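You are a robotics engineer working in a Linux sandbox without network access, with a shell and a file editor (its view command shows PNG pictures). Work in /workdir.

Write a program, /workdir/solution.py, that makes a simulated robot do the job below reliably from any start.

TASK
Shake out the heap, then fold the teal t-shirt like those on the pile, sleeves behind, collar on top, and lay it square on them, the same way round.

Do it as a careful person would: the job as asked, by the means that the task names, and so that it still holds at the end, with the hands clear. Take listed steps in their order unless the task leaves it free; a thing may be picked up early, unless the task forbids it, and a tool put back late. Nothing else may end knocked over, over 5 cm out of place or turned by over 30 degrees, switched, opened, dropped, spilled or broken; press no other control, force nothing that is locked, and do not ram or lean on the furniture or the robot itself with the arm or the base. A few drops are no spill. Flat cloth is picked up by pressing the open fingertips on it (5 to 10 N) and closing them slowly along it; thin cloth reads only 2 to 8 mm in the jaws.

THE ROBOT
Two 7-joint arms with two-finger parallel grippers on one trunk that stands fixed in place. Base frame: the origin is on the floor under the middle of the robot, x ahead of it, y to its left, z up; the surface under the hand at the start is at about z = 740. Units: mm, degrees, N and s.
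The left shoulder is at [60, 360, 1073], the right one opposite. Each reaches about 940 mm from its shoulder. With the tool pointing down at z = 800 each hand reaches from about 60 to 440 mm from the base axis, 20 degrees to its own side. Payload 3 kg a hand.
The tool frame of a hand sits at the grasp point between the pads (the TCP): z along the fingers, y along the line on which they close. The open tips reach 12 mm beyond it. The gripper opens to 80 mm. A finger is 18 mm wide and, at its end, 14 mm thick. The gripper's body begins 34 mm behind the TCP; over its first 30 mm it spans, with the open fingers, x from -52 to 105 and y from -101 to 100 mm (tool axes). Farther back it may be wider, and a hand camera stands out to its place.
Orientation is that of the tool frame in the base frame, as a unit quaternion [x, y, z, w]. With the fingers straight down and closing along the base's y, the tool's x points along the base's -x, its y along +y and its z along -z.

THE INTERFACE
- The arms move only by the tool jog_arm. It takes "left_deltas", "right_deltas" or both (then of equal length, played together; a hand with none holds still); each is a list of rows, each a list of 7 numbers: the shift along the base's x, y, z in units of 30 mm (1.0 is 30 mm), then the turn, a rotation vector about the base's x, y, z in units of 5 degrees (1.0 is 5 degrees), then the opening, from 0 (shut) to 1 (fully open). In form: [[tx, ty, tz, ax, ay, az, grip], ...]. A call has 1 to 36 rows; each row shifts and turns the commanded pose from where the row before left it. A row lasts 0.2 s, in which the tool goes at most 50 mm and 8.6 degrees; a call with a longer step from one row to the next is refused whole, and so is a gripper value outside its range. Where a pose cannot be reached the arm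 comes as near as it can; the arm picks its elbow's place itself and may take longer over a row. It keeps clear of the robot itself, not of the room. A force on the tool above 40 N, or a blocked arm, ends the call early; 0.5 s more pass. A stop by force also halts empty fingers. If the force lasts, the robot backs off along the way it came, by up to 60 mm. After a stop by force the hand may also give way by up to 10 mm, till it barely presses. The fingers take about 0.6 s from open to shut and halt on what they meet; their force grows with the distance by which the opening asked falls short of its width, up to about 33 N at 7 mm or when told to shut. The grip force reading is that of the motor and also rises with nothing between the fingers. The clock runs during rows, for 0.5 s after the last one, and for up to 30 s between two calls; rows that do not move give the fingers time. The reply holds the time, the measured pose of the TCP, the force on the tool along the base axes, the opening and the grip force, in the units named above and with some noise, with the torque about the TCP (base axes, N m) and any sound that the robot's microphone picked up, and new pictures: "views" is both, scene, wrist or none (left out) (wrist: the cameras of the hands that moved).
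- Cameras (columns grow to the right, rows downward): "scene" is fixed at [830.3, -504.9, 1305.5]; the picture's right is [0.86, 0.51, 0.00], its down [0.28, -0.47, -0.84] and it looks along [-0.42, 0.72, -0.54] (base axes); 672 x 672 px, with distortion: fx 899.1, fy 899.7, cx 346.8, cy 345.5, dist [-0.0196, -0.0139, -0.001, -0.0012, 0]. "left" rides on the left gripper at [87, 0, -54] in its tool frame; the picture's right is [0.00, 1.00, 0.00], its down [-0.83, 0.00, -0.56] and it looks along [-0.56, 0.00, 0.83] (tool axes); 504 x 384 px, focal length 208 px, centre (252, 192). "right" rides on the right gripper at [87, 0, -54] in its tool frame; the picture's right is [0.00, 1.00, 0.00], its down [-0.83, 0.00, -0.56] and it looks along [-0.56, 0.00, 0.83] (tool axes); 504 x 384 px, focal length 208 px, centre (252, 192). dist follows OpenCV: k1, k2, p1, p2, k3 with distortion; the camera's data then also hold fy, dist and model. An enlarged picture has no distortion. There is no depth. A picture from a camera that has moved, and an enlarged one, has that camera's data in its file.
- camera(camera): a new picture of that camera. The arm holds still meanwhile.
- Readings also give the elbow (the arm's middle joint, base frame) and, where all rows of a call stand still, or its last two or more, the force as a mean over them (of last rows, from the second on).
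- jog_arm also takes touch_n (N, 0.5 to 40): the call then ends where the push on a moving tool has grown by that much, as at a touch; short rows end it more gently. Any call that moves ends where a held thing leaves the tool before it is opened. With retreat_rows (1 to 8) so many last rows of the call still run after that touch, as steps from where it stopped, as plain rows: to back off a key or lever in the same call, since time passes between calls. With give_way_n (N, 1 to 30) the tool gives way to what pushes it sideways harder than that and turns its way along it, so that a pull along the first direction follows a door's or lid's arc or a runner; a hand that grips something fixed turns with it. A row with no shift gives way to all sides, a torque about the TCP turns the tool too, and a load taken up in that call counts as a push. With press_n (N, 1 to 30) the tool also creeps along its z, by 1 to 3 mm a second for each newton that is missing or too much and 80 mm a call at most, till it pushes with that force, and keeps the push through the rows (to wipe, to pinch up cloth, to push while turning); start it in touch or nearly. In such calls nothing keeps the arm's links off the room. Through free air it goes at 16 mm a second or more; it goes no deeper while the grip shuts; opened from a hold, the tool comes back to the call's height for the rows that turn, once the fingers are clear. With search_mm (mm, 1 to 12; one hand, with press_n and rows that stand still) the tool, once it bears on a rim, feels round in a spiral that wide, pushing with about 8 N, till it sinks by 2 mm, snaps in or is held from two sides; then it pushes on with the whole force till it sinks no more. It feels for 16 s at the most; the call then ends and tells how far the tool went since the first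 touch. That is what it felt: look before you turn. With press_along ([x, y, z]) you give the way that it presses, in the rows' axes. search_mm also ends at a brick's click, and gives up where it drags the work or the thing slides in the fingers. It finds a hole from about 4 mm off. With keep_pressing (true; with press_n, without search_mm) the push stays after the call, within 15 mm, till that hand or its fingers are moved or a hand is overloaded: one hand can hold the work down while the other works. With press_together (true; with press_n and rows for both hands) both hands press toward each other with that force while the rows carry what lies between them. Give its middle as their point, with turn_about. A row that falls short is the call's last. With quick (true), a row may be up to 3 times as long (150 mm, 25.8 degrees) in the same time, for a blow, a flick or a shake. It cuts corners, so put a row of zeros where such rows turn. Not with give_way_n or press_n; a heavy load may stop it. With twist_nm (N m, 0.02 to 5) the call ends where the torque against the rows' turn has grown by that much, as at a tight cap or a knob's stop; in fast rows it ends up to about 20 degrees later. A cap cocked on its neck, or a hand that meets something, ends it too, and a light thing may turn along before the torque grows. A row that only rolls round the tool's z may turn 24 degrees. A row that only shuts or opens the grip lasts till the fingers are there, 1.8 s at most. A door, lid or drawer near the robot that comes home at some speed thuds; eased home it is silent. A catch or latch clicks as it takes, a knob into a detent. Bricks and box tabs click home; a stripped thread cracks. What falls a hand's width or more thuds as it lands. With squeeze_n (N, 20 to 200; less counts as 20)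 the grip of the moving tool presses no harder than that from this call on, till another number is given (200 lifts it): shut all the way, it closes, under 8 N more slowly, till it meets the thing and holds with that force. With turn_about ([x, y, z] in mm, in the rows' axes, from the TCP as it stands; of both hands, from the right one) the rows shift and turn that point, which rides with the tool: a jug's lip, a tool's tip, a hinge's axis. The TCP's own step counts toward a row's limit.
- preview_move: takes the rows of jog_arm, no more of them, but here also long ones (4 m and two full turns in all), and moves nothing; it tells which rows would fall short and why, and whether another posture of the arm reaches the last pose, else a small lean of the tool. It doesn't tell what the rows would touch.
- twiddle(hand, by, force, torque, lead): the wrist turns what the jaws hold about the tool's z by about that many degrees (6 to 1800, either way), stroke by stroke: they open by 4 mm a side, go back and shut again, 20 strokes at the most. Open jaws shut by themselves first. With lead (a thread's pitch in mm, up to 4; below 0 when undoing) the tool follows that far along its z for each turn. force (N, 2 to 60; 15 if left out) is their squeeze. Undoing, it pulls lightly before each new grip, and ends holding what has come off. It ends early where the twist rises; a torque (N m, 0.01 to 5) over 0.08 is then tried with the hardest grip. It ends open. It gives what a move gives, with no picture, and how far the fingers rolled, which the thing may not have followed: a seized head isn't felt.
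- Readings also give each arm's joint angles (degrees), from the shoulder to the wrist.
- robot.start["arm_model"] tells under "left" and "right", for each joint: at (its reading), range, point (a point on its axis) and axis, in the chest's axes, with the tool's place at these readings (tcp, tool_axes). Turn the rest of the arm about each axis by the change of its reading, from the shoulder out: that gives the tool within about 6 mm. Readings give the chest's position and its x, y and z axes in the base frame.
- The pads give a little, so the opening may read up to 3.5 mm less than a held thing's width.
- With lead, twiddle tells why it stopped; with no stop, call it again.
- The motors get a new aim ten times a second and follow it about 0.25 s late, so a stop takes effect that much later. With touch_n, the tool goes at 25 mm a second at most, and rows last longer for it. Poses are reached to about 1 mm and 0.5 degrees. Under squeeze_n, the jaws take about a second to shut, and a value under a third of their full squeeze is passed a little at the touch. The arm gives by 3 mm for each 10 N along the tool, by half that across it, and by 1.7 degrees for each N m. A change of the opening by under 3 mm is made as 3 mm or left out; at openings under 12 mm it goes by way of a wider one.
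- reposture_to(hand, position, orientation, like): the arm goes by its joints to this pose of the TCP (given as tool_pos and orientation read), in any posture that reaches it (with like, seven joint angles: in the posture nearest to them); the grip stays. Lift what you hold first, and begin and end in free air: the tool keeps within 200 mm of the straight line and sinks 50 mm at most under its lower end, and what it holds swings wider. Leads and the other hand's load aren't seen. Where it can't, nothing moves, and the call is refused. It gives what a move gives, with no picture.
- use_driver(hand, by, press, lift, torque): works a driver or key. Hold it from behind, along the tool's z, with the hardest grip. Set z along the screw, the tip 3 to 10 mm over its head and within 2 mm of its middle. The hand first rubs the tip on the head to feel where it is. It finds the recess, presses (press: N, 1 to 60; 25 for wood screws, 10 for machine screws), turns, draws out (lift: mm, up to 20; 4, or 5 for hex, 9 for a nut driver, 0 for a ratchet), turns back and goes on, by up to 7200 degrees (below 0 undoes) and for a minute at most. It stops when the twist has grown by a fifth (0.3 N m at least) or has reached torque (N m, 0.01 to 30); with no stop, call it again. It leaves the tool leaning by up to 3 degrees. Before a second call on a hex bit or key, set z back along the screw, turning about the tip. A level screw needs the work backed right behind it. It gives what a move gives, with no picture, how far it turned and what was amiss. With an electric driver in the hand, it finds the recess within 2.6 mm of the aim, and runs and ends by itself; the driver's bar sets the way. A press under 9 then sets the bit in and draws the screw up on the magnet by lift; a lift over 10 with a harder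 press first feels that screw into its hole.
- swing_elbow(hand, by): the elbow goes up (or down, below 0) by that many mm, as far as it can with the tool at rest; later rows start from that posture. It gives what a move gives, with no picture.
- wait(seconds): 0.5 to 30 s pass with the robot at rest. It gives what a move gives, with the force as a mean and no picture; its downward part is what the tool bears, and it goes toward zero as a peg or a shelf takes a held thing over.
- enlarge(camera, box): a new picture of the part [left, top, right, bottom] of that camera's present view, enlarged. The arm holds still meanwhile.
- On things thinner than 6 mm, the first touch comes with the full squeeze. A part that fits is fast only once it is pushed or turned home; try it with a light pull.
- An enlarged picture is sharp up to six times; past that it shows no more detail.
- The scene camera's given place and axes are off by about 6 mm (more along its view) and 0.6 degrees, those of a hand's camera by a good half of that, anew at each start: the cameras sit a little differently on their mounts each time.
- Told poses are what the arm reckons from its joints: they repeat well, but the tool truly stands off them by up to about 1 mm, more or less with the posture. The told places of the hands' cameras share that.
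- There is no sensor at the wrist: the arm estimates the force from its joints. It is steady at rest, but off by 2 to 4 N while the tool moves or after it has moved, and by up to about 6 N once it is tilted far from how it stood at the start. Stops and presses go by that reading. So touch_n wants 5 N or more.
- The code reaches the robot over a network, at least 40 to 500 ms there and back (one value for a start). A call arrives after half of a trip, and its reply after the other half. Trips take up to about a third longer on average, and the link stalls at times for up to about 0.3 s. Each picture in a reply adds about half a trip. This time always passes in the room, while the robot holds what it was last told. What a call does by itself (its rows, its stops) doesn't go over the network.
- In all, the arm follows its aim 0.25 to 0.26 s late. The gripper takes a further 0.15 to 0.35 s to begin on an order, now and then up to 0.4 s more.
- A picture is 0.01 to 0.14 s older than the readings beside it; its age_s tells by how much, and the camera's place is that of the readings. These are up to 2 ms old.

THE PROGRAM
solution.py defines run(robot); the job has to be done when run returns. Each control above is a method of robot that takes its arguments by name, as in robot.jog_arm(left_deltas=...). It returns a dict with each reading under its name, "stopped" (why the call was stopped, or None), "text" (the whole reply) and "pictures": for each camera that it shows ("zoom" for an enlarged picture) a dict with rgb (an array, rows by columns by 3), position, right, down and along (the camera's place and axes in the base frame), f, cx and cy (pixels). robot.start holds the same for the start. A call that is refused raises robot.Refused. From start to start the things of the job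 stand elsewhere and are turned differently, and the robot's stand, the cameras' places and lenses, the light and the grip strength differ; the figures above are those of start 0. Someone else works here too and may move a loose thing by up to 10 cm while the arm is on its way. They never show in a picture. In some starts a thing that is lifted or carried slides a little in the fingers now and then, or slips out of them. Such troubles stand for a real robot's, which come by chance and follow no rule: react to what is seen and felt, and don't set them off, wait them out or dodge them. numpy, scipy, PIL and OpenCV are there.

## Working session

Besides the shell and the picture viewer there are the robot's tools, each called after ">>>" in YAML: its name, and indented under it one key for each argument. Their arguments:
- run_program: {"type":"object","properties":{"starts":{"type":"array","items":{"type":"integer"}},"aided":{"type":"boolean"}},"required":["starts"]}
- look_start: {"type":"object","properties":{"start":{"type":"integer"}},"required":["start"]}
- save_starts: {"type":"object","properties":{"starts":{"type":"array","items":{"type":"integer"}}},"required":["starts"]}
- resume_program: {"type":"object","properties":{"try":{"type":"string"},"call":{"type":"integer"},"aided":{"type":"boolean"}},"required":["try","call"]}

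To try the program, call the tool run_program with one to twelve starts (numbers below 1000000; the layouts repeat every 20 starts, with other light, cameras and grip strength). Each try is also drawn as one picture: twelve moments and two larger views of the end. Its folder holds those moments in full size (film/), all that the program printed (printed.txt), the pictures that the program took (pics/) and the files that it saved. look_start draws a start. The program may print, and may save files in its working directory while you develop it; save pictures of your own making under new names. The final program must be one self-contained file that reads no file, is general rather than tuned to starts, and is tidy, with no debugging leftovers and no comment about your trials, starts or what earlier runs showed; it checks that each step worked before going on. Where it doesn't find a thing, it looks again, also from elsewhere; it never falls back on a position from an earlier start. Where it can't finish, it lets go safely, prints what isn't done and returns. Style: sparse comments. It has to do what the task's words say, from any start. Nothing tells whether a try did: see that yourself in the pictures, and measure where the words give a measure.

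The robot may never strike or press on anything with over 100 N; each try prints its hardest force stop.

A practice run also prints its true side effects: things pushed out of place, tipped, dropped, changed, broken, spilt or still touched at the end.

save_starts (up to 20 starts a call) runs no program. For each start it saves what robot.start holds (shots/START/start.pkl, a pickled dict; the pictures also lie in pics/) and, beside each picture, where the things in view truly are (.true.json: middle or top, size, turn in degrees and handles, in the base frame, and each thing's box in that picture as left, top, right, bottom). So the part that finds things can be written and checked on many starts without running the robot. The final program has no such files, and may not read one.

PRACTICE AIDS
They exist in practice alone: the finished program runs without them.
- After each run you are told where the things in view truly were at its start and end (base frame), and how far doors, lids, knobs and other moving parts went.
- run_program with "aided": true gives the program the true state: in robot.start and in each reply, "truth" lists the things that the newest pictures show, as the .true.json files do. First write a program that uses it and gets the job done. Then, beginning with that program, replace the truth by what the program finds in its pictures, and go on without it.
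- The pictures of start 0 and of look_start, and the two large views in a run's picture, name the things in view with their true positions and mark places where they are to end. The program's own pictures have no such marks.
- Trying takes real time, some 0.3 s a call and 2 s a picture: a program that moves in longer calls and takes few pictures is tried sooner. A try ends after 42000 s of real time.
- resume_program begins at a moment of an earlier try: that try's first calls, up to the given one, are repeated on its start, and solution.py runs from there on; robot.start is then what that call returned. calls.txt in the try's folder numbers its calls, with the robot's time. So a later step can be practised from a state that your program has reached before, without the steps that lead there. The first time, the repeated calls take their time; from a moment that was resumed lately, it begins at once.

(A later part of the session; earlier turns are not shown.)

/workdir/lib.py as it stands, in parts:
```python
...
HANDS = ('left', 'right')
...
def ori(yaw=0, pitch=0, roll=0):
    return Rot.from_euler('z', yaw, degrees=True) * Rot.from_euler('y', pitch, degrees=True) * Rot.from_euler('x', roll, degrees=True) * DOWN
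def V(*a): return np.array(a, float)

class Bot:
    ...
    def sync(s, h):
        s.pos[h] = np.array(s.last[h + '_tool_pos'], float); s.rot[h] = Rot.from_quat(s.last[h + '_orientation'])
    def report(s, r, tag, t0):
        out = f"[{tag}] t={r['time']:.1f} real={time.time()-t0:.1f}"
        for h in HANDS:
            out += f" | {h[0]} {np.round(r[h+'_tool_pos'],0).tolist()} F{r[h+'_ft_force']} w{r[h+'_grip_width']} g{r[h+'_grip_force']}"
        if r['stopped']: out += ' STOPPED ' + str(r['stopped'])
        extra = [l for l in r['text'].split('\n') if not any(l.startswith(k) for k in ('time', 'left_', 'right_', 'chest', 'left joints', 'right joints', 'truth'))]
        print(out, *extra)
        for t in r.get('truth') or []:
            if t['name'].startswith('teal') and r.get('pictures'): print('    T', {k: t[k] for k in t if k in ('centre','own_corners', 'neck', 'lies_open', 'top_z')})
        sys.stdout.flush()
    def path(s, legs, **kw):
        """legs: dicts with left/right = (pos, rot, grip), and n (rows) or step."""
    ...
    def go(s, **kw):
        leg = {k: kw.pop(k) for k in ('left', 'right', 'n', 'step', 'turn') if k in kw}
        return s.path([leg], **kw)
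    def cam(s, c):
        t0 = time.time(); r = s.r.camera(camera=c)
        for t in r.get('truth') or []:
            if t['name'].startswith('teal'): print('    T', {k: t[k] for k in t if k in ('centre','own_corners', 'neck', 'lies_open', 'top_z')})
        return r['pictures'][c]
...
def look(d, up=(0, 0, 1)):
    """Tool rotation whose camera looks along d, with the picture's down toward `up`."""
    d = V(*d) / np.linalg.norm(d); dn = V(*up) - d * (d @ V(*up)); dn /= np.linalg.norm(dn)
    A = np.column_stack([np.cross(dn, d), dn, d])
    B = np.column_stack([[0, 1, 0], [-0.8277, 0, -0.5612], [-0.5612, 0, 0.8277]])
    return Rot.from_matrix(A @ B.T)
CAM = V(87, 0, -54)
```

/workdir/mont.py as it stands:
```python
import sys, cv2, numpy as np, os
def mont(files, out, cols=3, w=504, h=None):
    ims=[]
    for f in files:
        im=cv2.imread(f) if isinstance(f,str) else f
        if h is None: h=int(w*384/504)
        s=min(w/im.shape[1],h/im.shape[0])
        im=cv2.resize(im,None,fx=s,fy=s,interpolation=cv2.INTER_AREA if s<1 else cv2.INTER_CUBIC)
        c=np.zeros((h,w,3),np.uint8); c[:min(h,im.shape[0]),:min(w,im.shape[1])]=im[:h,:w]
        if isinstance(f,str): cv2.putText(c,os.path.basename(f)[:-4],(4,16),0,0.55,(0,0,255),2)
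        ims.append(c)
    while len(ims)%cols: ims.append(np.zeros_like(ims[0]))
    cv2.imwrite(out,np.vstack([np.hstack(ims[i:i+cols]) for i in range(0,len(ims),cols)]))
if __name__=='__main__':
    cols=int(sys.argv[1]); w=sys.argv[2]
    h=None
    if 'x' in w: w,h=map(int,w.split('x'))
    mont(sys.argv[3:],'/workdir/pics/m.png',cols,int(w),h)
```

View /workdir/pics/m.png

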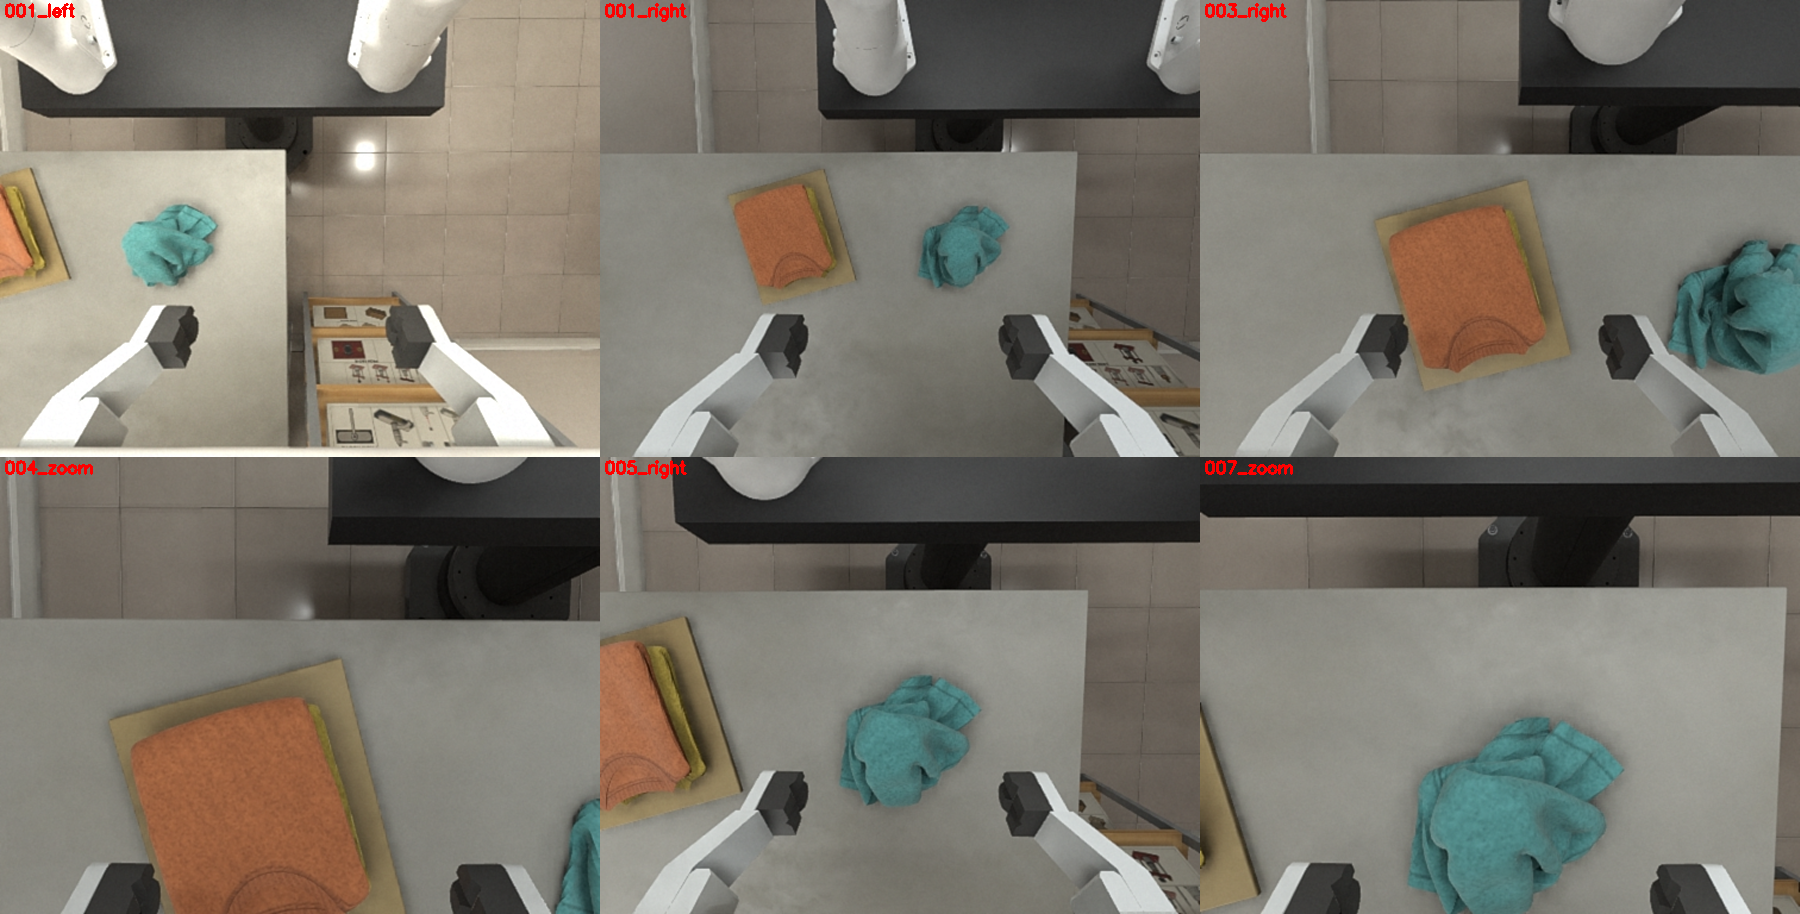

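View /workdir/pics/m.png

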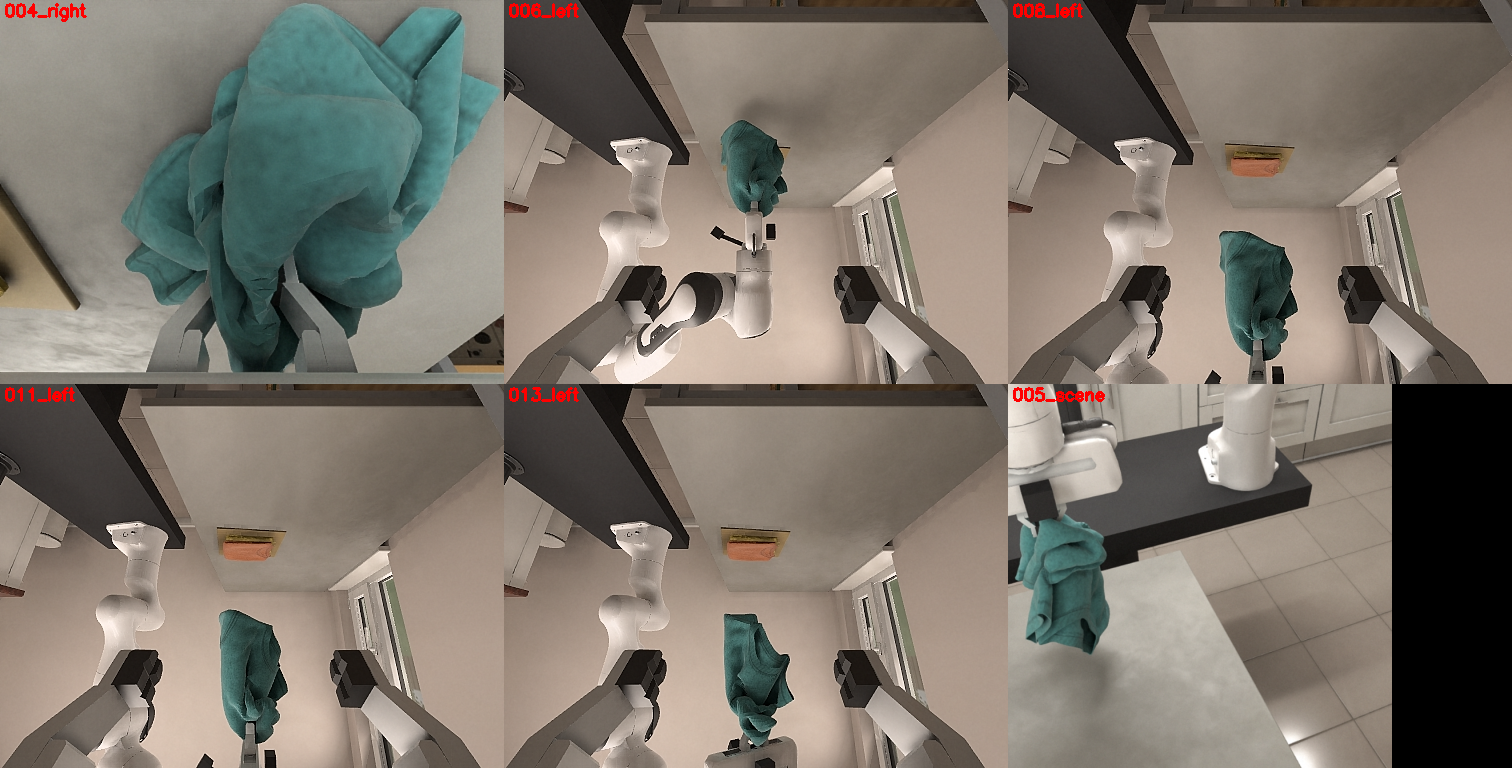

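```bash
cd /workdir; cat >> lib.py <<'EOF'

TZ = 740.0
X0, X1, Y0, Y1 = 200, 1000, -800, 250   # top view: row = x, column = y, 1 mm a pixel

def project(pic, P):
    d = np.asarray(P, float) - pic['position']
    z = d @ pic['along']
    zz = np.maximum(z, 1e-3)
    return pic['cx'] + pic['f'] * (d @ pic['right']) / zz, pic['cy'] + pic['f'] * (d @ pic['down']) / zz, z
def ray(pic, u, v):
    return np.asarray(pic['along']) + np.multiply.outer((u - pic['cx']) / pic['f'], pic['right']) + np.multiply.outer((v - pic['cy']) / pic['f'], pic['down'])
def on_plane(pic, u, v, z):
    d = ray(pic, u, v)
    return pic['position'] + d * ((z - pic['position'][2]) / d[..., 2])[..., None]
def topview(pic, z=TZ + 4):
    x, y = np.mgrid[X0:X1, Y0:Y1]
    u, v, w = project(pic, np.dstack([x, y, np.full(x.shape, z)]))
    im = cv2.remap(pic['rgb'], u.astype('f'), v.astype('f'), cv2.INTER_CUBIC)
    return im
def teal(rgb):
    f = cv2.GaussianBlur(rgb.astype('f'), (0, 0), 0.8)
    r, g, b = f[..., 0], f[..., 1], f[..., 2]
    return ((g - r) / (g + 8) > 0.17) & ((b - r) / (g + 8) > 0.08)
def biggest(m):
    n, lab, st, _ = cv2.connectedComponentsWithStats(m.astype(np.uint8))
    if n < 2: return np.zeros_like(m, bool)
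    return lab == 1 + np.argmax(st[1:, 4])
def points(m):
    return np.argwhere(m) + V(X0, Y0)
def save(name, rgb):
    cv2.imwrite(name + '.png', rgb[:, :, ::-1])
def unit(v): return np.asarray(v, float) / np.linalg.norm(v)
def heading(v): return np.degrees(np.arctan2(v[1], v[0]))
def near(a, ref, period=180): return ref + (a - ref + period / 2) % period - period / 2
def campose(p, d=(0, 0, -1), dn=(1, 0, 0)):
    R = look(d, dn); return V(*p) - R.apply(CAM), R

def pinch(b, tg, opening=0.5, press=7, n=6, views='none'):
    b.path([{h: (V(*p, TZ + 70), ori(a), opening) for h, (p, a) in tg.items()},
            dict({h: (V(*p, TZ + 22),) for h, (p, a) in tg.items()}, step=25)], tag='above')
    b.go(**{h: () for h in tg}, n=5, press_n=press, tag='press', views=views)
    return b.go(**{h: (None, None, 0) for h in tg}, n=n, press_n=press, tag='close', views=views)
def shake(b, hands, amp=110, times=2):
    p = {h: b.pos[h].copy() for h in hands}
    b.path([dict({h: (p[h] + V(0, 0, z),) for h in hands}, n=1) for z in (-amp, 0) * times], quick=True, tag='shake')
EOF
cat > solution.py <<'EOF'
import sys; sys.path.insert(0, '/workdir')
from lib import *
def run(robot):
    b = Bot(robot)
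    R = look((0, -1, -0.35))
    r = b.go(right=campose((500, -150, 1200)), left=(V(480, 400, 1100) - R.apply(CAM), R), views='wrist')
    im = topview(r['pictures']['right']); save('top0', im)
    P = points(biggest(teal(im))); c = P.mean(0)
    tip = P[np.argmax(np.linalg.norm(P - c, axis=1))]
    q = P[np.linalg.norm(P - tip, axis=1) < 35].mean(0)
    a = near(heading(tip - c), 0)
    print('tip', tip, q, a)
    pinch(b, {'right': (q, a)}, views='wrist')
    b.path([dict(right=(V(*q, 900),), step=35), dict(right=(V(450, -20, 1380), ori(0, -30)))], tag='lift', views='scene')
    b.cam('left')
    shake(b, ['right'])
    b.cam('left')
    b.go(right=(V(450, -330, 1050),), left=campose((480, 60, 1150), (0, -0.2, -1)), step=35, views='both')
EOF
```

```text
(no output)
```

>>> run_program:
  starts: [0,5]
  aided: true

```text
start 0: the program ran to its end; ended at 22 s after 9 calls; force stops 0; side effects: tee is still touched; picture: runs/005_start0/film.png
truly, at the start (base frame, mm): teal t-shirt middle [487.0, -159.0, 772.0], its own corners (two of the hem, then the upper outer ends) [[566.0, -155.0, 741.0], [494.0, -163.0, 741.0], [438.0, -61.0, 741.0], [542.0, -236.0, 741.0]], the middle of its top edge [403.0, -137.0, 745.0], 20% lying open
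truly, at the end (base frame, mm): teal t-shirt middle [442.0, -296.0, 842.0], its own corners (two of the hem, then the upper outer ends) [[418.0, -356.0, 767.0], [480.0, -147.0, 742.0], [459.0, -204.0, 744.0], [449.0, -331.0, 1029.0]], the middle of its top edge [393.0, -355.0, 819.0], 18% lying open; folded orange t-shirt middle [461.0, -568.0, 779.0], turned -74.0 degrees; folded yellow t-shirt middle [465.0, -560.0, 758.0], turned -76.0 degrees; beige laundry board middle [465.0, -562.0, 744.0], turned -75.0 degrees
 -1.6, 0.6] w80.2 g0.1 | r [542.0, -150.0, 1107.0] F[1.3, 0.1, 2.2] w80.2 g0.0
    T {'centre': [487.0, -159.0, 772.0], 'top_z': 851.0, 'own_corners': [[566.0, -155.0, 741.0], [494.0, -163.0, 741.0], [438.0, -61.0, 741.0], [542.0, -236.0, 741.0]], 'lies_open': 0.2, 'neck': [403.0, -137.0, 745.0]}
tip [ 561. -256.] [ 551.15748709 -238.94492255] -54.97075727669368
[above] t=5.9 real=7.1 | l [480.0, 298.0, 1108.0] F[-0.1, -0.4, 0.6] w80.2 g0.1 | r [552.0, -239.0, 763.0] F[-0.7, 1.3, 3.2] w39.9 g0.0
[press] t=7.5 real=15.2 | l [480.0, 298.0, 1108.0] F[-0.2, -0.4, 0.7] w80.2 g0.1 | r [552.0, -239.0, 757.0] F[-0.6, 0.8, 3.4] w39.9 g0.0
    T {'centre': [487.0, -159.0, 770.0], 'top_z': 832.0, 'own_corners': [[566.0, -155.0, 741.0], [494.0, -163.0, 741.0], [438.0, -61.0, 741.0], [542.0, -235.0, 741.0]], 'lies_open': 0.2, 'neck': [403.0, -137.0, 745.0]}
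[close] t=11.0 real=37.8 | l [480.0, 298.0, 1108.0] F[0.1, -0.6, 0.6] w80.2 g0.1 | r [552.0, -239.0, 756.0] F[-0.3, 2.3, 6.5] w3.4 g32.9
    T {'centre': [487.0, -160.0, 770.0], 'top_z': 832.0, 'own_corners': [[566.0, -156.0, 741.0], [494.0, -163.0, 741.0], [438.0, -61.0, 741.0], [544.0, -230.0, 741.0]], 'lies_open': 0.2, 'neck': [403.0, -137.0, 745.0]}
[lift] t=15.1 real=60.8 | l [480.0, 298.0, 1108.0] F[2.2, -0.5, 0.5] w80.2 g0.1 | r [450.0, -21.0, 1379.0] F[-2.5, 1.2, -2.5] w3.4 g32.9
    T {'centre': [430.0, -12.0, 1160.0], 'top_z': 1386.0, 'own_corners': [[415.0, -60.0, 1106.0], [445.0, 39.0, 942.0], [440.0, -1.0, 959.0], [448.0, -22.0, 1360.0]], 'lies_open': 0.12, 'neck': [405.0, -75.0, 1160.0]}
    T {'centre': [429.0, -10.0, 1160.0], 'top_z': 1386.0, 'own_corners': [[413.0, -62.0, 1106.0], [442.0, 50.0, 942.0], [440.0, 2.0, 958.0], [448.0, -22.0, 1360.0]], 'lies_open': 0.12, 'neck': [407.0, -75.0, 1160.0]}
[shake] t=17.7 real=37.6 | l [479.0, 298.0, 1108.0] F[0.7, -0.2, 1.3] w80.2 g0.0 | r [451.0, -21.0, 1377.0] F[-1.5, -0.4, -0.6] w3.4 g33.0
    T {'centre': [438.0, -16.0, 1153.0], 'top_z': 1384.0, 'own_corners': [[410.0, -59.0, 1101.0], [474.0, 24.0, 933.0], [459.0, -18.0, 947.0], [449.0, -22.0, 1358.0]], 'lies_open': 0.11, 'neck': [384.0, -56.0, 1152.0]}
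[] t=21.4 real=42.4 | l [521.0, 42.0, 1057.0] F[-0.1, -0.1, 0.4] w80.2 g0.1 | r [450.0, -330.0, 1047.0] F[-1.6, 1.2, -0.4] w3.4 g32.2
    T {'centre': [443.0, -296.0, 842.0], 'top_z': 1054.0, 'own_corners': [[436.0, -381.0, 769.0], [480.0, -147.0, 742.0], [459.0, -204.0, 744.0], [449.0, -331.0, 1029.0]], 'lies_open': 0.19, 'neck': [394.0, -355.0, 819.0]}

start 5: the program ran to its end; ended at 24 s after 9 calls; force stops 0; side effects: tee is still touched; picture: runs/005_start5/film.png
truly, at the start (base frame, mm): teal t-shirt middle [493.0, -141.0, 772.0], its own corners (two of the hem, then the upper outer ends) [[414.0, -145.0, 741.0], [486.0, -137.0, 741.0], [542.0, -239.0, 741.0], [438.0, -64.0, 741.0]], the middle of its top edge [577.0, -163.0, 745.0], 20% lying open; folded orange t-shirt middle [468.0, -445.0, 779.0], turned -95.0 degrees; folded yellow t-shirt middle [474.0, -440.0, 758.0], turned -97.0 degrees; beige laundry board middle [473.0, -441.0, 744.0], turned -96.0 degrees
truly, at the end (base frame, mm): teal t-shirt middle [485.0, -318.0, 859.0], its own corners (two of the hem, then the upper outer ends) [[458.0, -281.0, 783.0], [479.0, -279.0, 742.0], [469.0, -239.0, 744.0], [466.0, -329.0, 1036.0]], the middle of its top edge [505.0, -273.0, 851.0], 14% lying open; folded orange t-shirt middle [468.0, -445.0, 779.0], turned -95.0 degrees; folded yellow t-shirt middle [474.0, -440.0, 758.0], turned -97.0 degrees; beige laundry board middle [473.0, -441.0, 744.0], turned -96.0 degrees
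] F[-0.8, -2.3, 0.9] w80.0 g0.0 | r [542.0, -151.0, 1108.0] F[0.0, -1.9, -0.9] w80.0 g0.0
    T {'centre': [493.0, -141.0, 772.0], 'top_z': 851.0, 'own_corners': [[414.0, -145.0, 741.0], [486.0, -137.0, 741.0], [542.0, -239.0, 741.0], [438.0, -64.0, 741.0]], 'lies_open': 0.2, 'neck': [577.0, -163.0, 745.0]}
tip [419. -43.] [429.22098022 -59.75838349] -54.82626611951267
[above] t=6.4 real=6.8 | l [480.0, 298.0, 1108.0] F[-2.2, -1.9, 1.5] w80.0 g0.0 | r [429.0, -60.0, 763.0] F[0.9, -0.1, 2.1] w40.0 g0.1
[press] t=8.3 real=15.9 | l [481.0, 298.0, 1108.0] F[-1.8, -1.6, 1.2] w80.0 g0.2 | r [430.0, -60.0, 758.0] F[1.1, -0.1, 3.3] w40.0 g0.1
    T {'centre': [493.0, -140.0, 771.0], 'top_z': 847.0, 'own_corners': [[414.0, -145.0, 741.0], [486.0, -137.0, 741.0], [543.0, -239.0, 741.0], [439.0, -64.0, 741.0]], 'lies_open': 0.2, 'neck': [577.0, -163.0, 745.0]}
[close] t=10.8 real=25.1 | l [481.0, 298.0, 1108.0] F[-2.0, -1.4, 1.2] w80.0 g0.1 | r [430.0, -60.0, 756.0] F[0.2, 0.0, 6.8] w4.3 g28.8
    T {'centre': [493.0, -140.0, 771.0], 'top_z': 847.0, 'own_corners': [[414.0, -144.0, 741.0], [486.0, -137.0, 741.0], [542.0, -239.0, 741.0], [436.0, -67.0, 741.0]], 'lies_open': 0.2, 'neck': [577.0, -163.0, 745.0]}
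[lift] t=15.1 real=53.0 | l [481.0, 298.0, 1108.0] F[-2.2, -1.5, 1.6] w80.0 g0.1 | r [449.0, -21.0, 1378.0] F[0.5, 0.9, 1.5] w3.8 g29.0
    T {'centre': [484.0, -19.0, 1184.0], 'top_z': 1391.0, 'own_corners': [[457.0, 27.0, 1122.0], [510.0, -62.0, 966.0], [479.0, -24.0, 989.0], [465.0, -20.0, 1367.0]], 'lies_open': 0.12, 'neck': [480.0, 51.0, 1189.0]}
    T {'centre': [483.0, -24.0, 1183.0], 'top_z': 1391.0, 'own_corners': [[454.0, 22.0, 1120.0], [509.0, -72.0, 967.0], [471.0, -34.0, 989.0], [465.0, -20.0, 1367.0]], 'lies_open': 0.12, 'neck': [483.0, 48.0, 1188.0]}
[shake] t=18.2 real=40.1 | l [481.0, 298.0, 1108.0] F[-2.4, -1.4, 1.3] w80.0 g0.0 | r [451.0, -21.0, 1377.0] F[-0.9, 0.3, 0.1] w3.8 g28.8
    T {'centre': [482.0, -24.0, 1175.0], 'top_z': 1387.0, 'own_corners': [[462.0, 28.0, 1113.0], [489.0, -73.0, 954.0], [471.0, -28.0, 977.0], [467.0, -20.0, 1366.0]], 'lies_open': 0.12, 'neck': [504.0, 42.0, 1181.0]}
[] t=23.2 real=47.0 | l [522.0, 42.0, 1057.0] F[-0.6, 0.6, -0.1] w80.0 g0.1 | r [450.0, -330.0, 1047.0] F[1.3, 0.2, 0.9] w3.8 g28.5
    T {'centre': [485.0, -318.0, 859.0], 'top_z': 1057.0, 'own_corners': [[457.0, -280.0, 783.0], [479.0, -279.0, 742.0], [469.0, -239.0, 744.0], [466.0, -329.0, 1036.0]], 'lies_open': 0.14, 'neck': [502.0, -274.0, 851.0]}
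```

```bash
cd /workdir; ls runs; cut -c1-250 runs/005*/printed.txt runs/006*/printed.txt
```

```text
002_start1
003_start0
004_start5
005_start0
005_start5
[] t=3.0 real=2.8 | l [480.0, 298.0, 1108.0] F[1.1, -1.6, 0.6] w80.2 g0.1 | r [542.0, -150.0, 1107.0] F[1.3, 0.1, 2.2] w80.2 g0.0
    T {'centre': [487.0, -159.0, 772.0], 'top_z': 851.0, 'own_corners': [[566.0, -155.0, 741.0], [494.0, -163.0, 741.0], [438.0, -61.0, 741.0], [542.0, -236.0, 741.0]], 'lies_open': 0.2, 'neck': [403.0, -137.0, 745.0]}
tip [ 561. -256.] [ 551.15748709 -238.94492255] -54.97075727669368
[above] t=5.9 real=7.1 | l [480.0, 298.0, 1108.0] F[-0.1, -0.4, 0.6] w80.2 g0.1 | r [552.0, -239.0, 763.0] F[-0.7, 1.3, 3.2] w39.9 g0.0
[press] t=7.5 real=15.2 | l [480.0, 298.0, 1108.0] F[-0.2, -0.4, 0.7] w80.2 g0.1 | r [552.0, -239.0, 757.0] F[-0.6, 0.8, 3.4] w39.9 g0.0
    T {'centre': [487.0, -159.0, 770.0], 'top_z': 832.0, 'own_corners': [[566.0, -155.0, 741.0], [494.0, -163.0, 741.0], [438.0, -61.0, 741.0], [542.0, -235.0, 741.0]], 'lies_open': 0.2, 'neck': [403.0, -137.0, 745.0]}
[close] t=11.0 real=37.8 | l [480.0, 298.0, 1108.0] F[0.1, -0.6, 0.6] w80.2 g0.1 | r [552.0, -239.0, 756.0] F[-0.3, 2.3, 6.5] w3.4 g32.9
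    T {'centre': [487.0, -160.0, 770.0], 'top_z': 832.0, 'own_corners': [[566.0, -156.0, 741.0], [494.0, -163.0, 741.0], [438.0, -61.0, 741.0], [544.0, -230.0, 741.0]], 'lies_open': 0.2, 'neck': [403.0, -137.0, 745.0]}
[lift] t=15.1 real=60.8 | l [480.0, 298.0, 1108.0] F[2.2, -0.5, 0.5] w80.2 g0.1 | r [450.0, -21.0, 1379.0] F[-2.5, 1.2, -2.5] w3.4 g32.9
    T {'centre': [430.0, -12.0, 1160.0], 'top_z': 1386.0, 'own_corners': [[415.0, -60.0, 1106.0], [445.0, 39.0, 942.0], [440.0, -1.0, 959.0], [448.0, -22.0, 1360.0]], 'lies_open': 0.12, 'neck': [405.0, -75.0, 1160.0]}
    T {'centre': [429.0, -10.0, 1160.0], 'top_z': 1386.0, 'own_corners': [[413.0, -62.0, 1106.0], [442.0, 50.0, 942.0], [440.0, 2.0, 958.0], [448.0, -22.0, 1360.0]], 'lies_open': 0.12, 'neck': [407.0, -75.0, 1160.0]}
[shake] t=17.7 real=37.6 | l [479.0, 298.0, 1108.0] F[0.7, -0.2, 1.3] w80.2 g0.0 | r [451.0, -21.0, 1377.0] F[-1.5, -0.4, -0.6] w3.4 g33.0
    T {'centre': [438.0, -16.0, 1153.0], 'top_z': 1384.0, 'own_corners': [[410.0, -59.0, 1101.0], [474.0, 24.0, 933.0], [459.0, -18.0, 947.0], [449.0, -22.0, 1358.0]], 'lies_open': 0.11, 'neck': [384.0, -56.0, 1152.0]}
[] t=21.4 real=42.4 | l [521.0, 42.0, 1057.0] F[-0.1, -0.1, 0.4] w80.2 g0.1 | r [450.0, -330.0, 1047.0] F[-1.6, 1.2, -0.4] w3.4 g32.2
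    T {'centre': [443.0, -296.0, 842.0], 'top_z': 1054.0, 'own_corners': [[436.0, -381.0, 769.0], [480.0, -147.0, 742.0], [459.0, -204.0, 744.0], [449.0, -331.0, 1029.0]], 'lies_open': 0.19, 'neck': [394.0, -355.0, 819.0]}
[] t=3.1 real=2.9 | l [481.0, 298.0, 1108.0] F[-0.8, -2.3, 0.9] w80.0 g0.0 | r [542.0, -151.0, 1108.0] F[0.0, -1.9, -0.9] w80.0 g0.0
    T {'centre': [493.0, -141.0, 772.0], 'top_z': 851.0, 'own_corners': [[414.0, -145.0, 741.0], [486.0, -137.0, 741.0], [542.0, -239.0, 741.0], [438.0, -64.0, 741.0]], 'lies_open': 0.2, 'neck': [577.0, -163.0, 745.0]}
tip [419. -43.] [429.22098022 -59.75838349] -54.82626611951267
[above] t=6.4 real=6.8 | l [480.0, 298.0, 1108.0] F[-2.2, -1.9, 1.5] w80.0 g0.0 | r [429.0, -60.0, 763.0] F[0.9, -0.1, 2.1] w40.0 g0.1
[press] t=8.3 real=15.9 | l [481.0, 298.0, 1108.0] F[-1.8, -1.6, 1.2] w80.0 g0.2 | r [430.0, -60.0, 758.0] F[1.1, -0.1, 3.3] w40.0 g0.1
    T {'centre': [493.0, -140.0, 771.0], 'top_z': 847.0, 'own_corners': [[414.0, -145.0, 741.0], [486.0, -137.0, 741.0], [543.0, -239.0, 741.0], [439.0, -64.0, 741.0]], 'lies_open': 0.2, 'neck': [577.0, -163.0, 745.0]}
[close] t=10.8 real=25.1 | l [481.0, 298.0, 1108.0] F[-2.0, -1.4, 1.2] w80.0 g0.1 | r [430.0, -60.0, 756.0] F[0.2, 0.0, 6.8] w4.3 g28.8
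    T {'centre': [493.0, -140.0, 771.0], 'top_z': 847.0, 'own_corners': [[414.0, -144.0, 741.0], [486.0, -137.0, 741.0], [542.0, -239.0, 741.0], [436.0, -67.0, 741.0]], 'lies_open': 0.2, 'neck': [577.0, -163.0, 745.0]}
[lift] t=15.1 real=53.0 | l [481.0, 298.0, 1108.0] F[-2.2, -1.5, 1.6] w80.0 g0.1 | r [449.0, -21.0, 1378.0] F[0.5, 0.9, 1.5] w3.8 g29.0
    T {'centre': [484.0, -19.0, 1184.0], 'top_z': 1391.0, 'own_corners': [[457.0, 27.0, 1122.0], [510.0, -62.0, 966.0], [479.0, -24.0, 989.0], [465.0, -20.0, 1367.0]], 'lies_open': 0.12, 'neck': [480.0, 51.0, 1189.0]}
    T {'centre': [483.0, -24.0, 1183.0], 'top_z': 1391.0, 'own_corners': [[454.0, 22.0, 1120.0], [509.0, -72.0, 967.0], [471.0, -34.0, 989.0], [465.0, -20.0, 1367.0]], 'lies_open': 0.12, 'neck': [483.0, 48.0, 1188.0]}
[shake] t=18.2 real=40.1 | l [481.0, 298.0, 1108.0] F[-2.4, -1.4, 1.3] w80.0 g0.0 | r [451.0, -21.0, 1377.0] F[-0.9, 0.3, 0.1] w3.8 g28.8
    T {'centre': [482.0, -24.0, 1175.0], 'top_z': 1387.0, 'own_corners': [[462.0, 28.0, 1113.0], [489.0, -73.0, 954.0], [471.0, -28.0, 977.0], [467.0, -20.0, 1366.0]], 'lies_open': 0.12, 'neck': [504.0, 42.0, 1181.0]}
[] t=23.2 real=47.0 | l [522.0, 42.0, 1057.0] F[-0.6, 0.6, -0.1] w80.0 g0.1 | r [450.0, -330.0, 1047.0] F[1.3, 0.2, 0.9] w3.8 g28.5
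    T {'centre': [485.0, -318.0, 859.0], 'top_z': 1057.0, 'own_corners': [[457.0, -280.0, 783.0], [479.0, -279.0, 742.0], [469.0, -239.0, 744.0], [466.0, -329.0, 1036.0]], 'lies_open': 0.14, 'neck': [502.0, -274.0, 851.0]}cut: 'runs/006*/printed.txt': No such file or directory
```

```bash
cd /workdir/runs; ls 005_start0/pics/*.png | xargs -n1 basename | tr '\n' ' '; cd 005_start0/pics; python3 /workdir/mont.py 3 560 004_right.png 008_left.png 009_left.png ../../005_start5/pics/004_right.png ../../005_start5/pics/008_left.png ../../005_start5/pics/009_left.png
```

```text
000_left.png 000_right.png 000_scene.png 001_left.png 001_right.png 004_right.png 005_right.png 007_scene.png 008_left.png 010_left.png 011_left.png 011_right.png 011_scene.png [ WARN:0@0.030] global loadsave.cpp:275 findDecoder imread_('009_left.png'): can't open/read file: check file path/integrity
Traceback (most recent call last):
  File "/workdir/mont.py", line 18, in <module>
    mont(sys.argv[3:],'/workdir/pics/m.png',cols,int(w),h)
    ~~~~^^^^^^^^^^^^^^^^^^^^^^^^^^^^^^^^^^^^^^^^^^^^^^^^^^
  File "/workdir/mont.py", line 7, in mont
    s=min(w/im.shape[1],h/im.shape[0])
            ^^^^^^^^
AttributeError: 'NoneType' object has no attribute 'shape'
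```

View /workdir/pics/m.png

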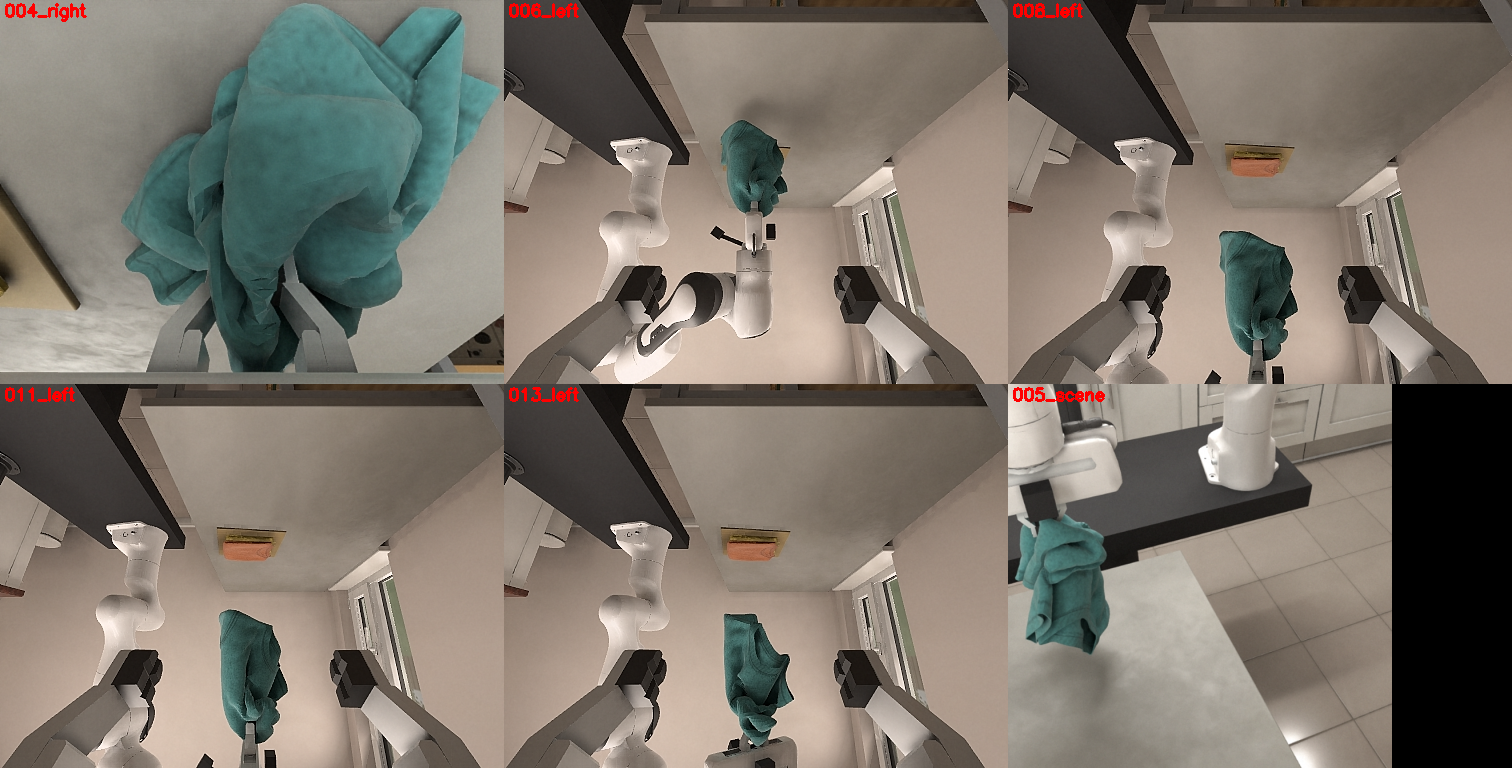

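```bash
cd /workdir; python3 - <<'EOF'
s=open('mont.py').read()
s=s.replace("        if h is None: h=","        if im is None: print('missing',f); continue\n        if h is None: h=")
s=s.replace("    cols=int(sys.argv[1])","    if os.path.exists('/workdir/pics/m.png'): os.remove('/workdir/pics/m.png')\n    cols=int(sys.argv[1])")
open('mont.py','w').write(s)
EOF
cd runs; python3 /workdir/mont.py 3 504 005_start0/pics/{005_right,010_left,011_left}.png 005_start5/pics/{005_right,010_left,011_left}.png
```

```text
missing 005_start5/pics/011_left.png[ WARN:0@0.043] global loadsave.cpp:275 findDecoder imread_('005_start5/pics/011_left.png'): can't open/read file: check file path/integrity
```

View /workdir/pics/m.png

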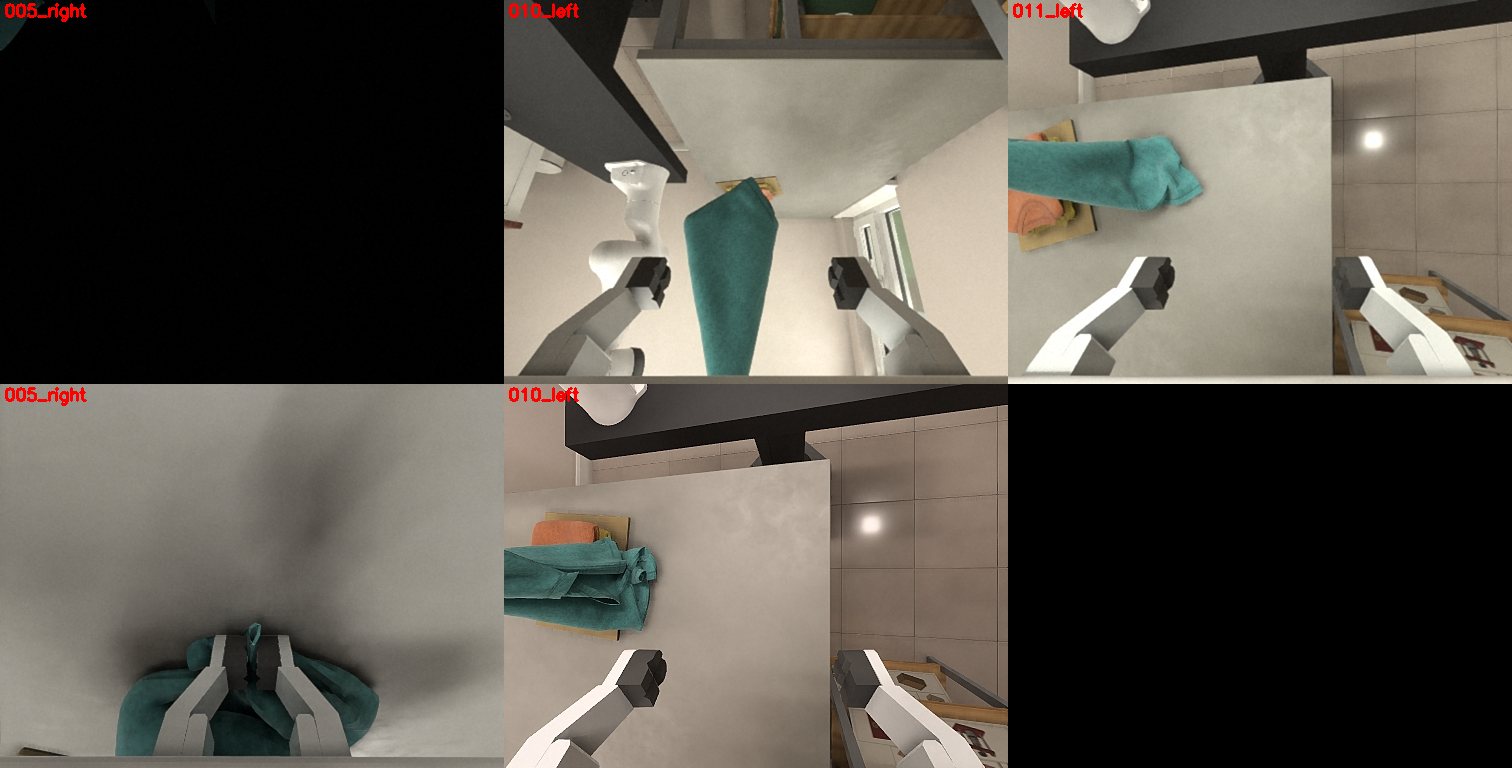

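```bash
cd /workdir; cat runs/005_start0/calls.txt; cat > solution.py <<'EOF'
import sys; sys.path.insert(0, '/workdir')
from lib import *
def run(robot):
    b = Bot(robot)
    b.grip['right'] = 0
    pic = b.cam('left')
    im = topview(pic); save('top0', im)
    P = points(biggest(teal(im)))
    tip = P[np.argmax(P[:, 1])]
    q = P[np.linalg.norm(P - tip, axis=1) < 35].mean(0)
    print('tip', tip, q)
    pinch(b, {'left': (q, 0)})
    b.path([dict(left=(V(480, -100, 850),), step=35), dict(left=(V(560, 110, 1100), ori(0, -20)), right=(V(560, -310, 1100), ori(0, -20)))], tag='lift', views='both')
    shake(b, HANDS)
    b.path([dict(left=(V(650, 110, 950),), right=(V(650, -310, 950),)), dict(left=(V(380, 110, 770), ori()), right=(V(380, -310, 770), ori()), step=30)], views='both')
    b.path([dict(left=(None, None, .6), right=(None, None, .6), n=4), dict(left=(V(380, 110, 900), None, 1), right=(V(380, -310, 900), None, 1)), dict(left=(V(400, 300, 1050),), right=campose((520, -100, 1200)))], views='wrist')
    im = topview(b.cam('right')); save('top1', im)
EOF
python3 - <<'EOF'
s=open('/workdir/lib.py').read()
s=s.replace("""        out = f"[{tag}] t={r['time']:.1f} real={time.time()-t0:.1f}"
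        for h in HANDS:
            out += f" | {h[0]} {np.round(r[h+'_tool_pos'],0).tolist()} F{r[h+'_ft_force']} w{r[h+'_grip_width']} g{r[h+'_grip_force']}\"""","""        out = f"[{tag}] t={r['time']:.0f} ({time.time()-t0:.0f})"
        for h in HANDS:
            out += f" |{h[0]} %.0f %.0f %.1f" % tuple(r[h+'_tool_pos']) + " F %.0f %.0f %.0f" % tuple(r[h+'_ft_force']) + f" w{r[h+'_grip_width']}\"""")
s=s.replace("""print('    T', {k: t[k] for k in t if k in ('centre','own_corners', 'neck', 'lies_open', 'top_z')})""","""print('    T', *['(%d %d %d)' % tuple(c) for c in t['own_corners'] + [t['neck']]], t['lies_open'], t['top_z'], {k: t[k] for k in t if k not in ('name','centre','corners','own_corners', 'neck', 'lies_open', 'top_z', 'box')})""")
open('/workdir/lib.py','w').write(s)
EOF
```

```text
1 3.0 s jog_arm
2 5.9 s jog_arm
3 7.5 s jog_arm
4 11.0 s jog_arm
5 15.1 s jog_arm
6 15.3 s camera
7 17.7 s jog_arm
8 17.8 s camera
9 21.4 s jog_arm
```

>>> resume_program:
  try: "005_start0"
  call: 9
  aided: true

```text
start 0: the program ran to its end; ended at 47 s after 9 calls; force stops 0; side effects: none; picture: runs/006_start0/film.png
truly, at the start (base frame, mm): teal t-shirt middle [487.0, -159.0, 772.0], its own corners (two of the hem, then the upper outer ends) [[566.0, -155.0, 741.0], [494.0, -163.0, 741.0], [438.0, -61.0, 741.0], [542.0, -236.0, 741.0]], the middle of its top edge [403.0, -137.0, 745.0], 20% lying open
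truly, at the end (base frame, mm): teal t-shirt middle [435.0, -111.0, 748.0], its own corners (two of the hem, then the upper outer ends) [[534.0, -85.0, 764.0], [376.0, 131.0, 735.0], [493.0, -8.0, 741.0], [365.0, -298.0, 763.0]], the middle of its top edge [539.0, -234.0, 745.0], 53% lying open
    T (421 -360 767) (480 -147 742) (459 -204 744) (449 -331 1028) (398 -360 818) 0.18 1054.0 {}
tip [ 471. -147.] [ 468.68073879 -166.3412489 ]
[above] t=25 (26) |l 469 -167 763.1 F -0 -2 1 w39.9 |r 450 -330 1047.0 F -3 1 0 w3.4
[press] t=26 (17) |l 470 -168 757.4 F -0 0 6 w39.9 |r 450 -330 1047.0 F -3 1 0 w3.4
[close] t=30 (38) |l 470 -168 756.7 F 0 -3 8 w3.4 |r 450 -330 1047.0 F -3 1 0 w3.4
[lift] t=33 (34) |l 559 111 1097.2 F -0 -3 -1 w3.4 |r 560 -309 1099.5 F -3 3 -0 w3.4
    T (606 -86 933) (572 112 1081) (524 -15 804) (556 -310 1082) (545 -243 878) 0.22 1104.0 {}
[shake] t=34 (17) |l 561 112 1097.3 F 2 -3 -1 w3.4 |r 561 -309 1097.9 F -2 4 -1 w3.4
[] t=38 (37) |l 380 111 766.4 F 0 -3 1 w3.4 |r 381 -310 769.0 F -0 2 5 w3.4
    T (534 -92 762) (386 112 746) (491 -15 741) (371 -311 754) (542 -243 745) 0.5 771.0 {}
[] t=47 (57) |l 400 302 1046.9 F -1 -2 1 w79.4 |r 561 -101 1106.2 F -0 1 2 w80.2
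    T (534 -85 764) (376 131 735) (493 -8 741) (365 -298 763) (539 -234 745) 0.53 776.0 {}
    T (534 -85 764) (376 131 735) (493 -8 741) (365 -298 763) (539 -234 745) 0.53 776.0 {}
```

```bash
cd /workdir/runs/006_start0; ls pics/*.png | xargs -n1 basename | tr '\n' ' '; python3 -c "
import cv2
im=cv2.imread('top1.png')[20:520,400:1050]; cv2.imwrite('/tmp/a.png',im)"; python3 /workdir/mont.py 3 600x460 $(ls pics/*scene.png | head -2) /tmp/a.png $(ls pics/*left.png | sed -n 2,3p) $(ls pics/*right.png | head -1)
```

```text
013_left.png 013_right.png 013_scene.png 014_left.png 019_left.png 019_right.png 019_scene.png 021_left.png 021_right.png 021_scene.png 022_left.png 022_right.png 024_right.png 
```

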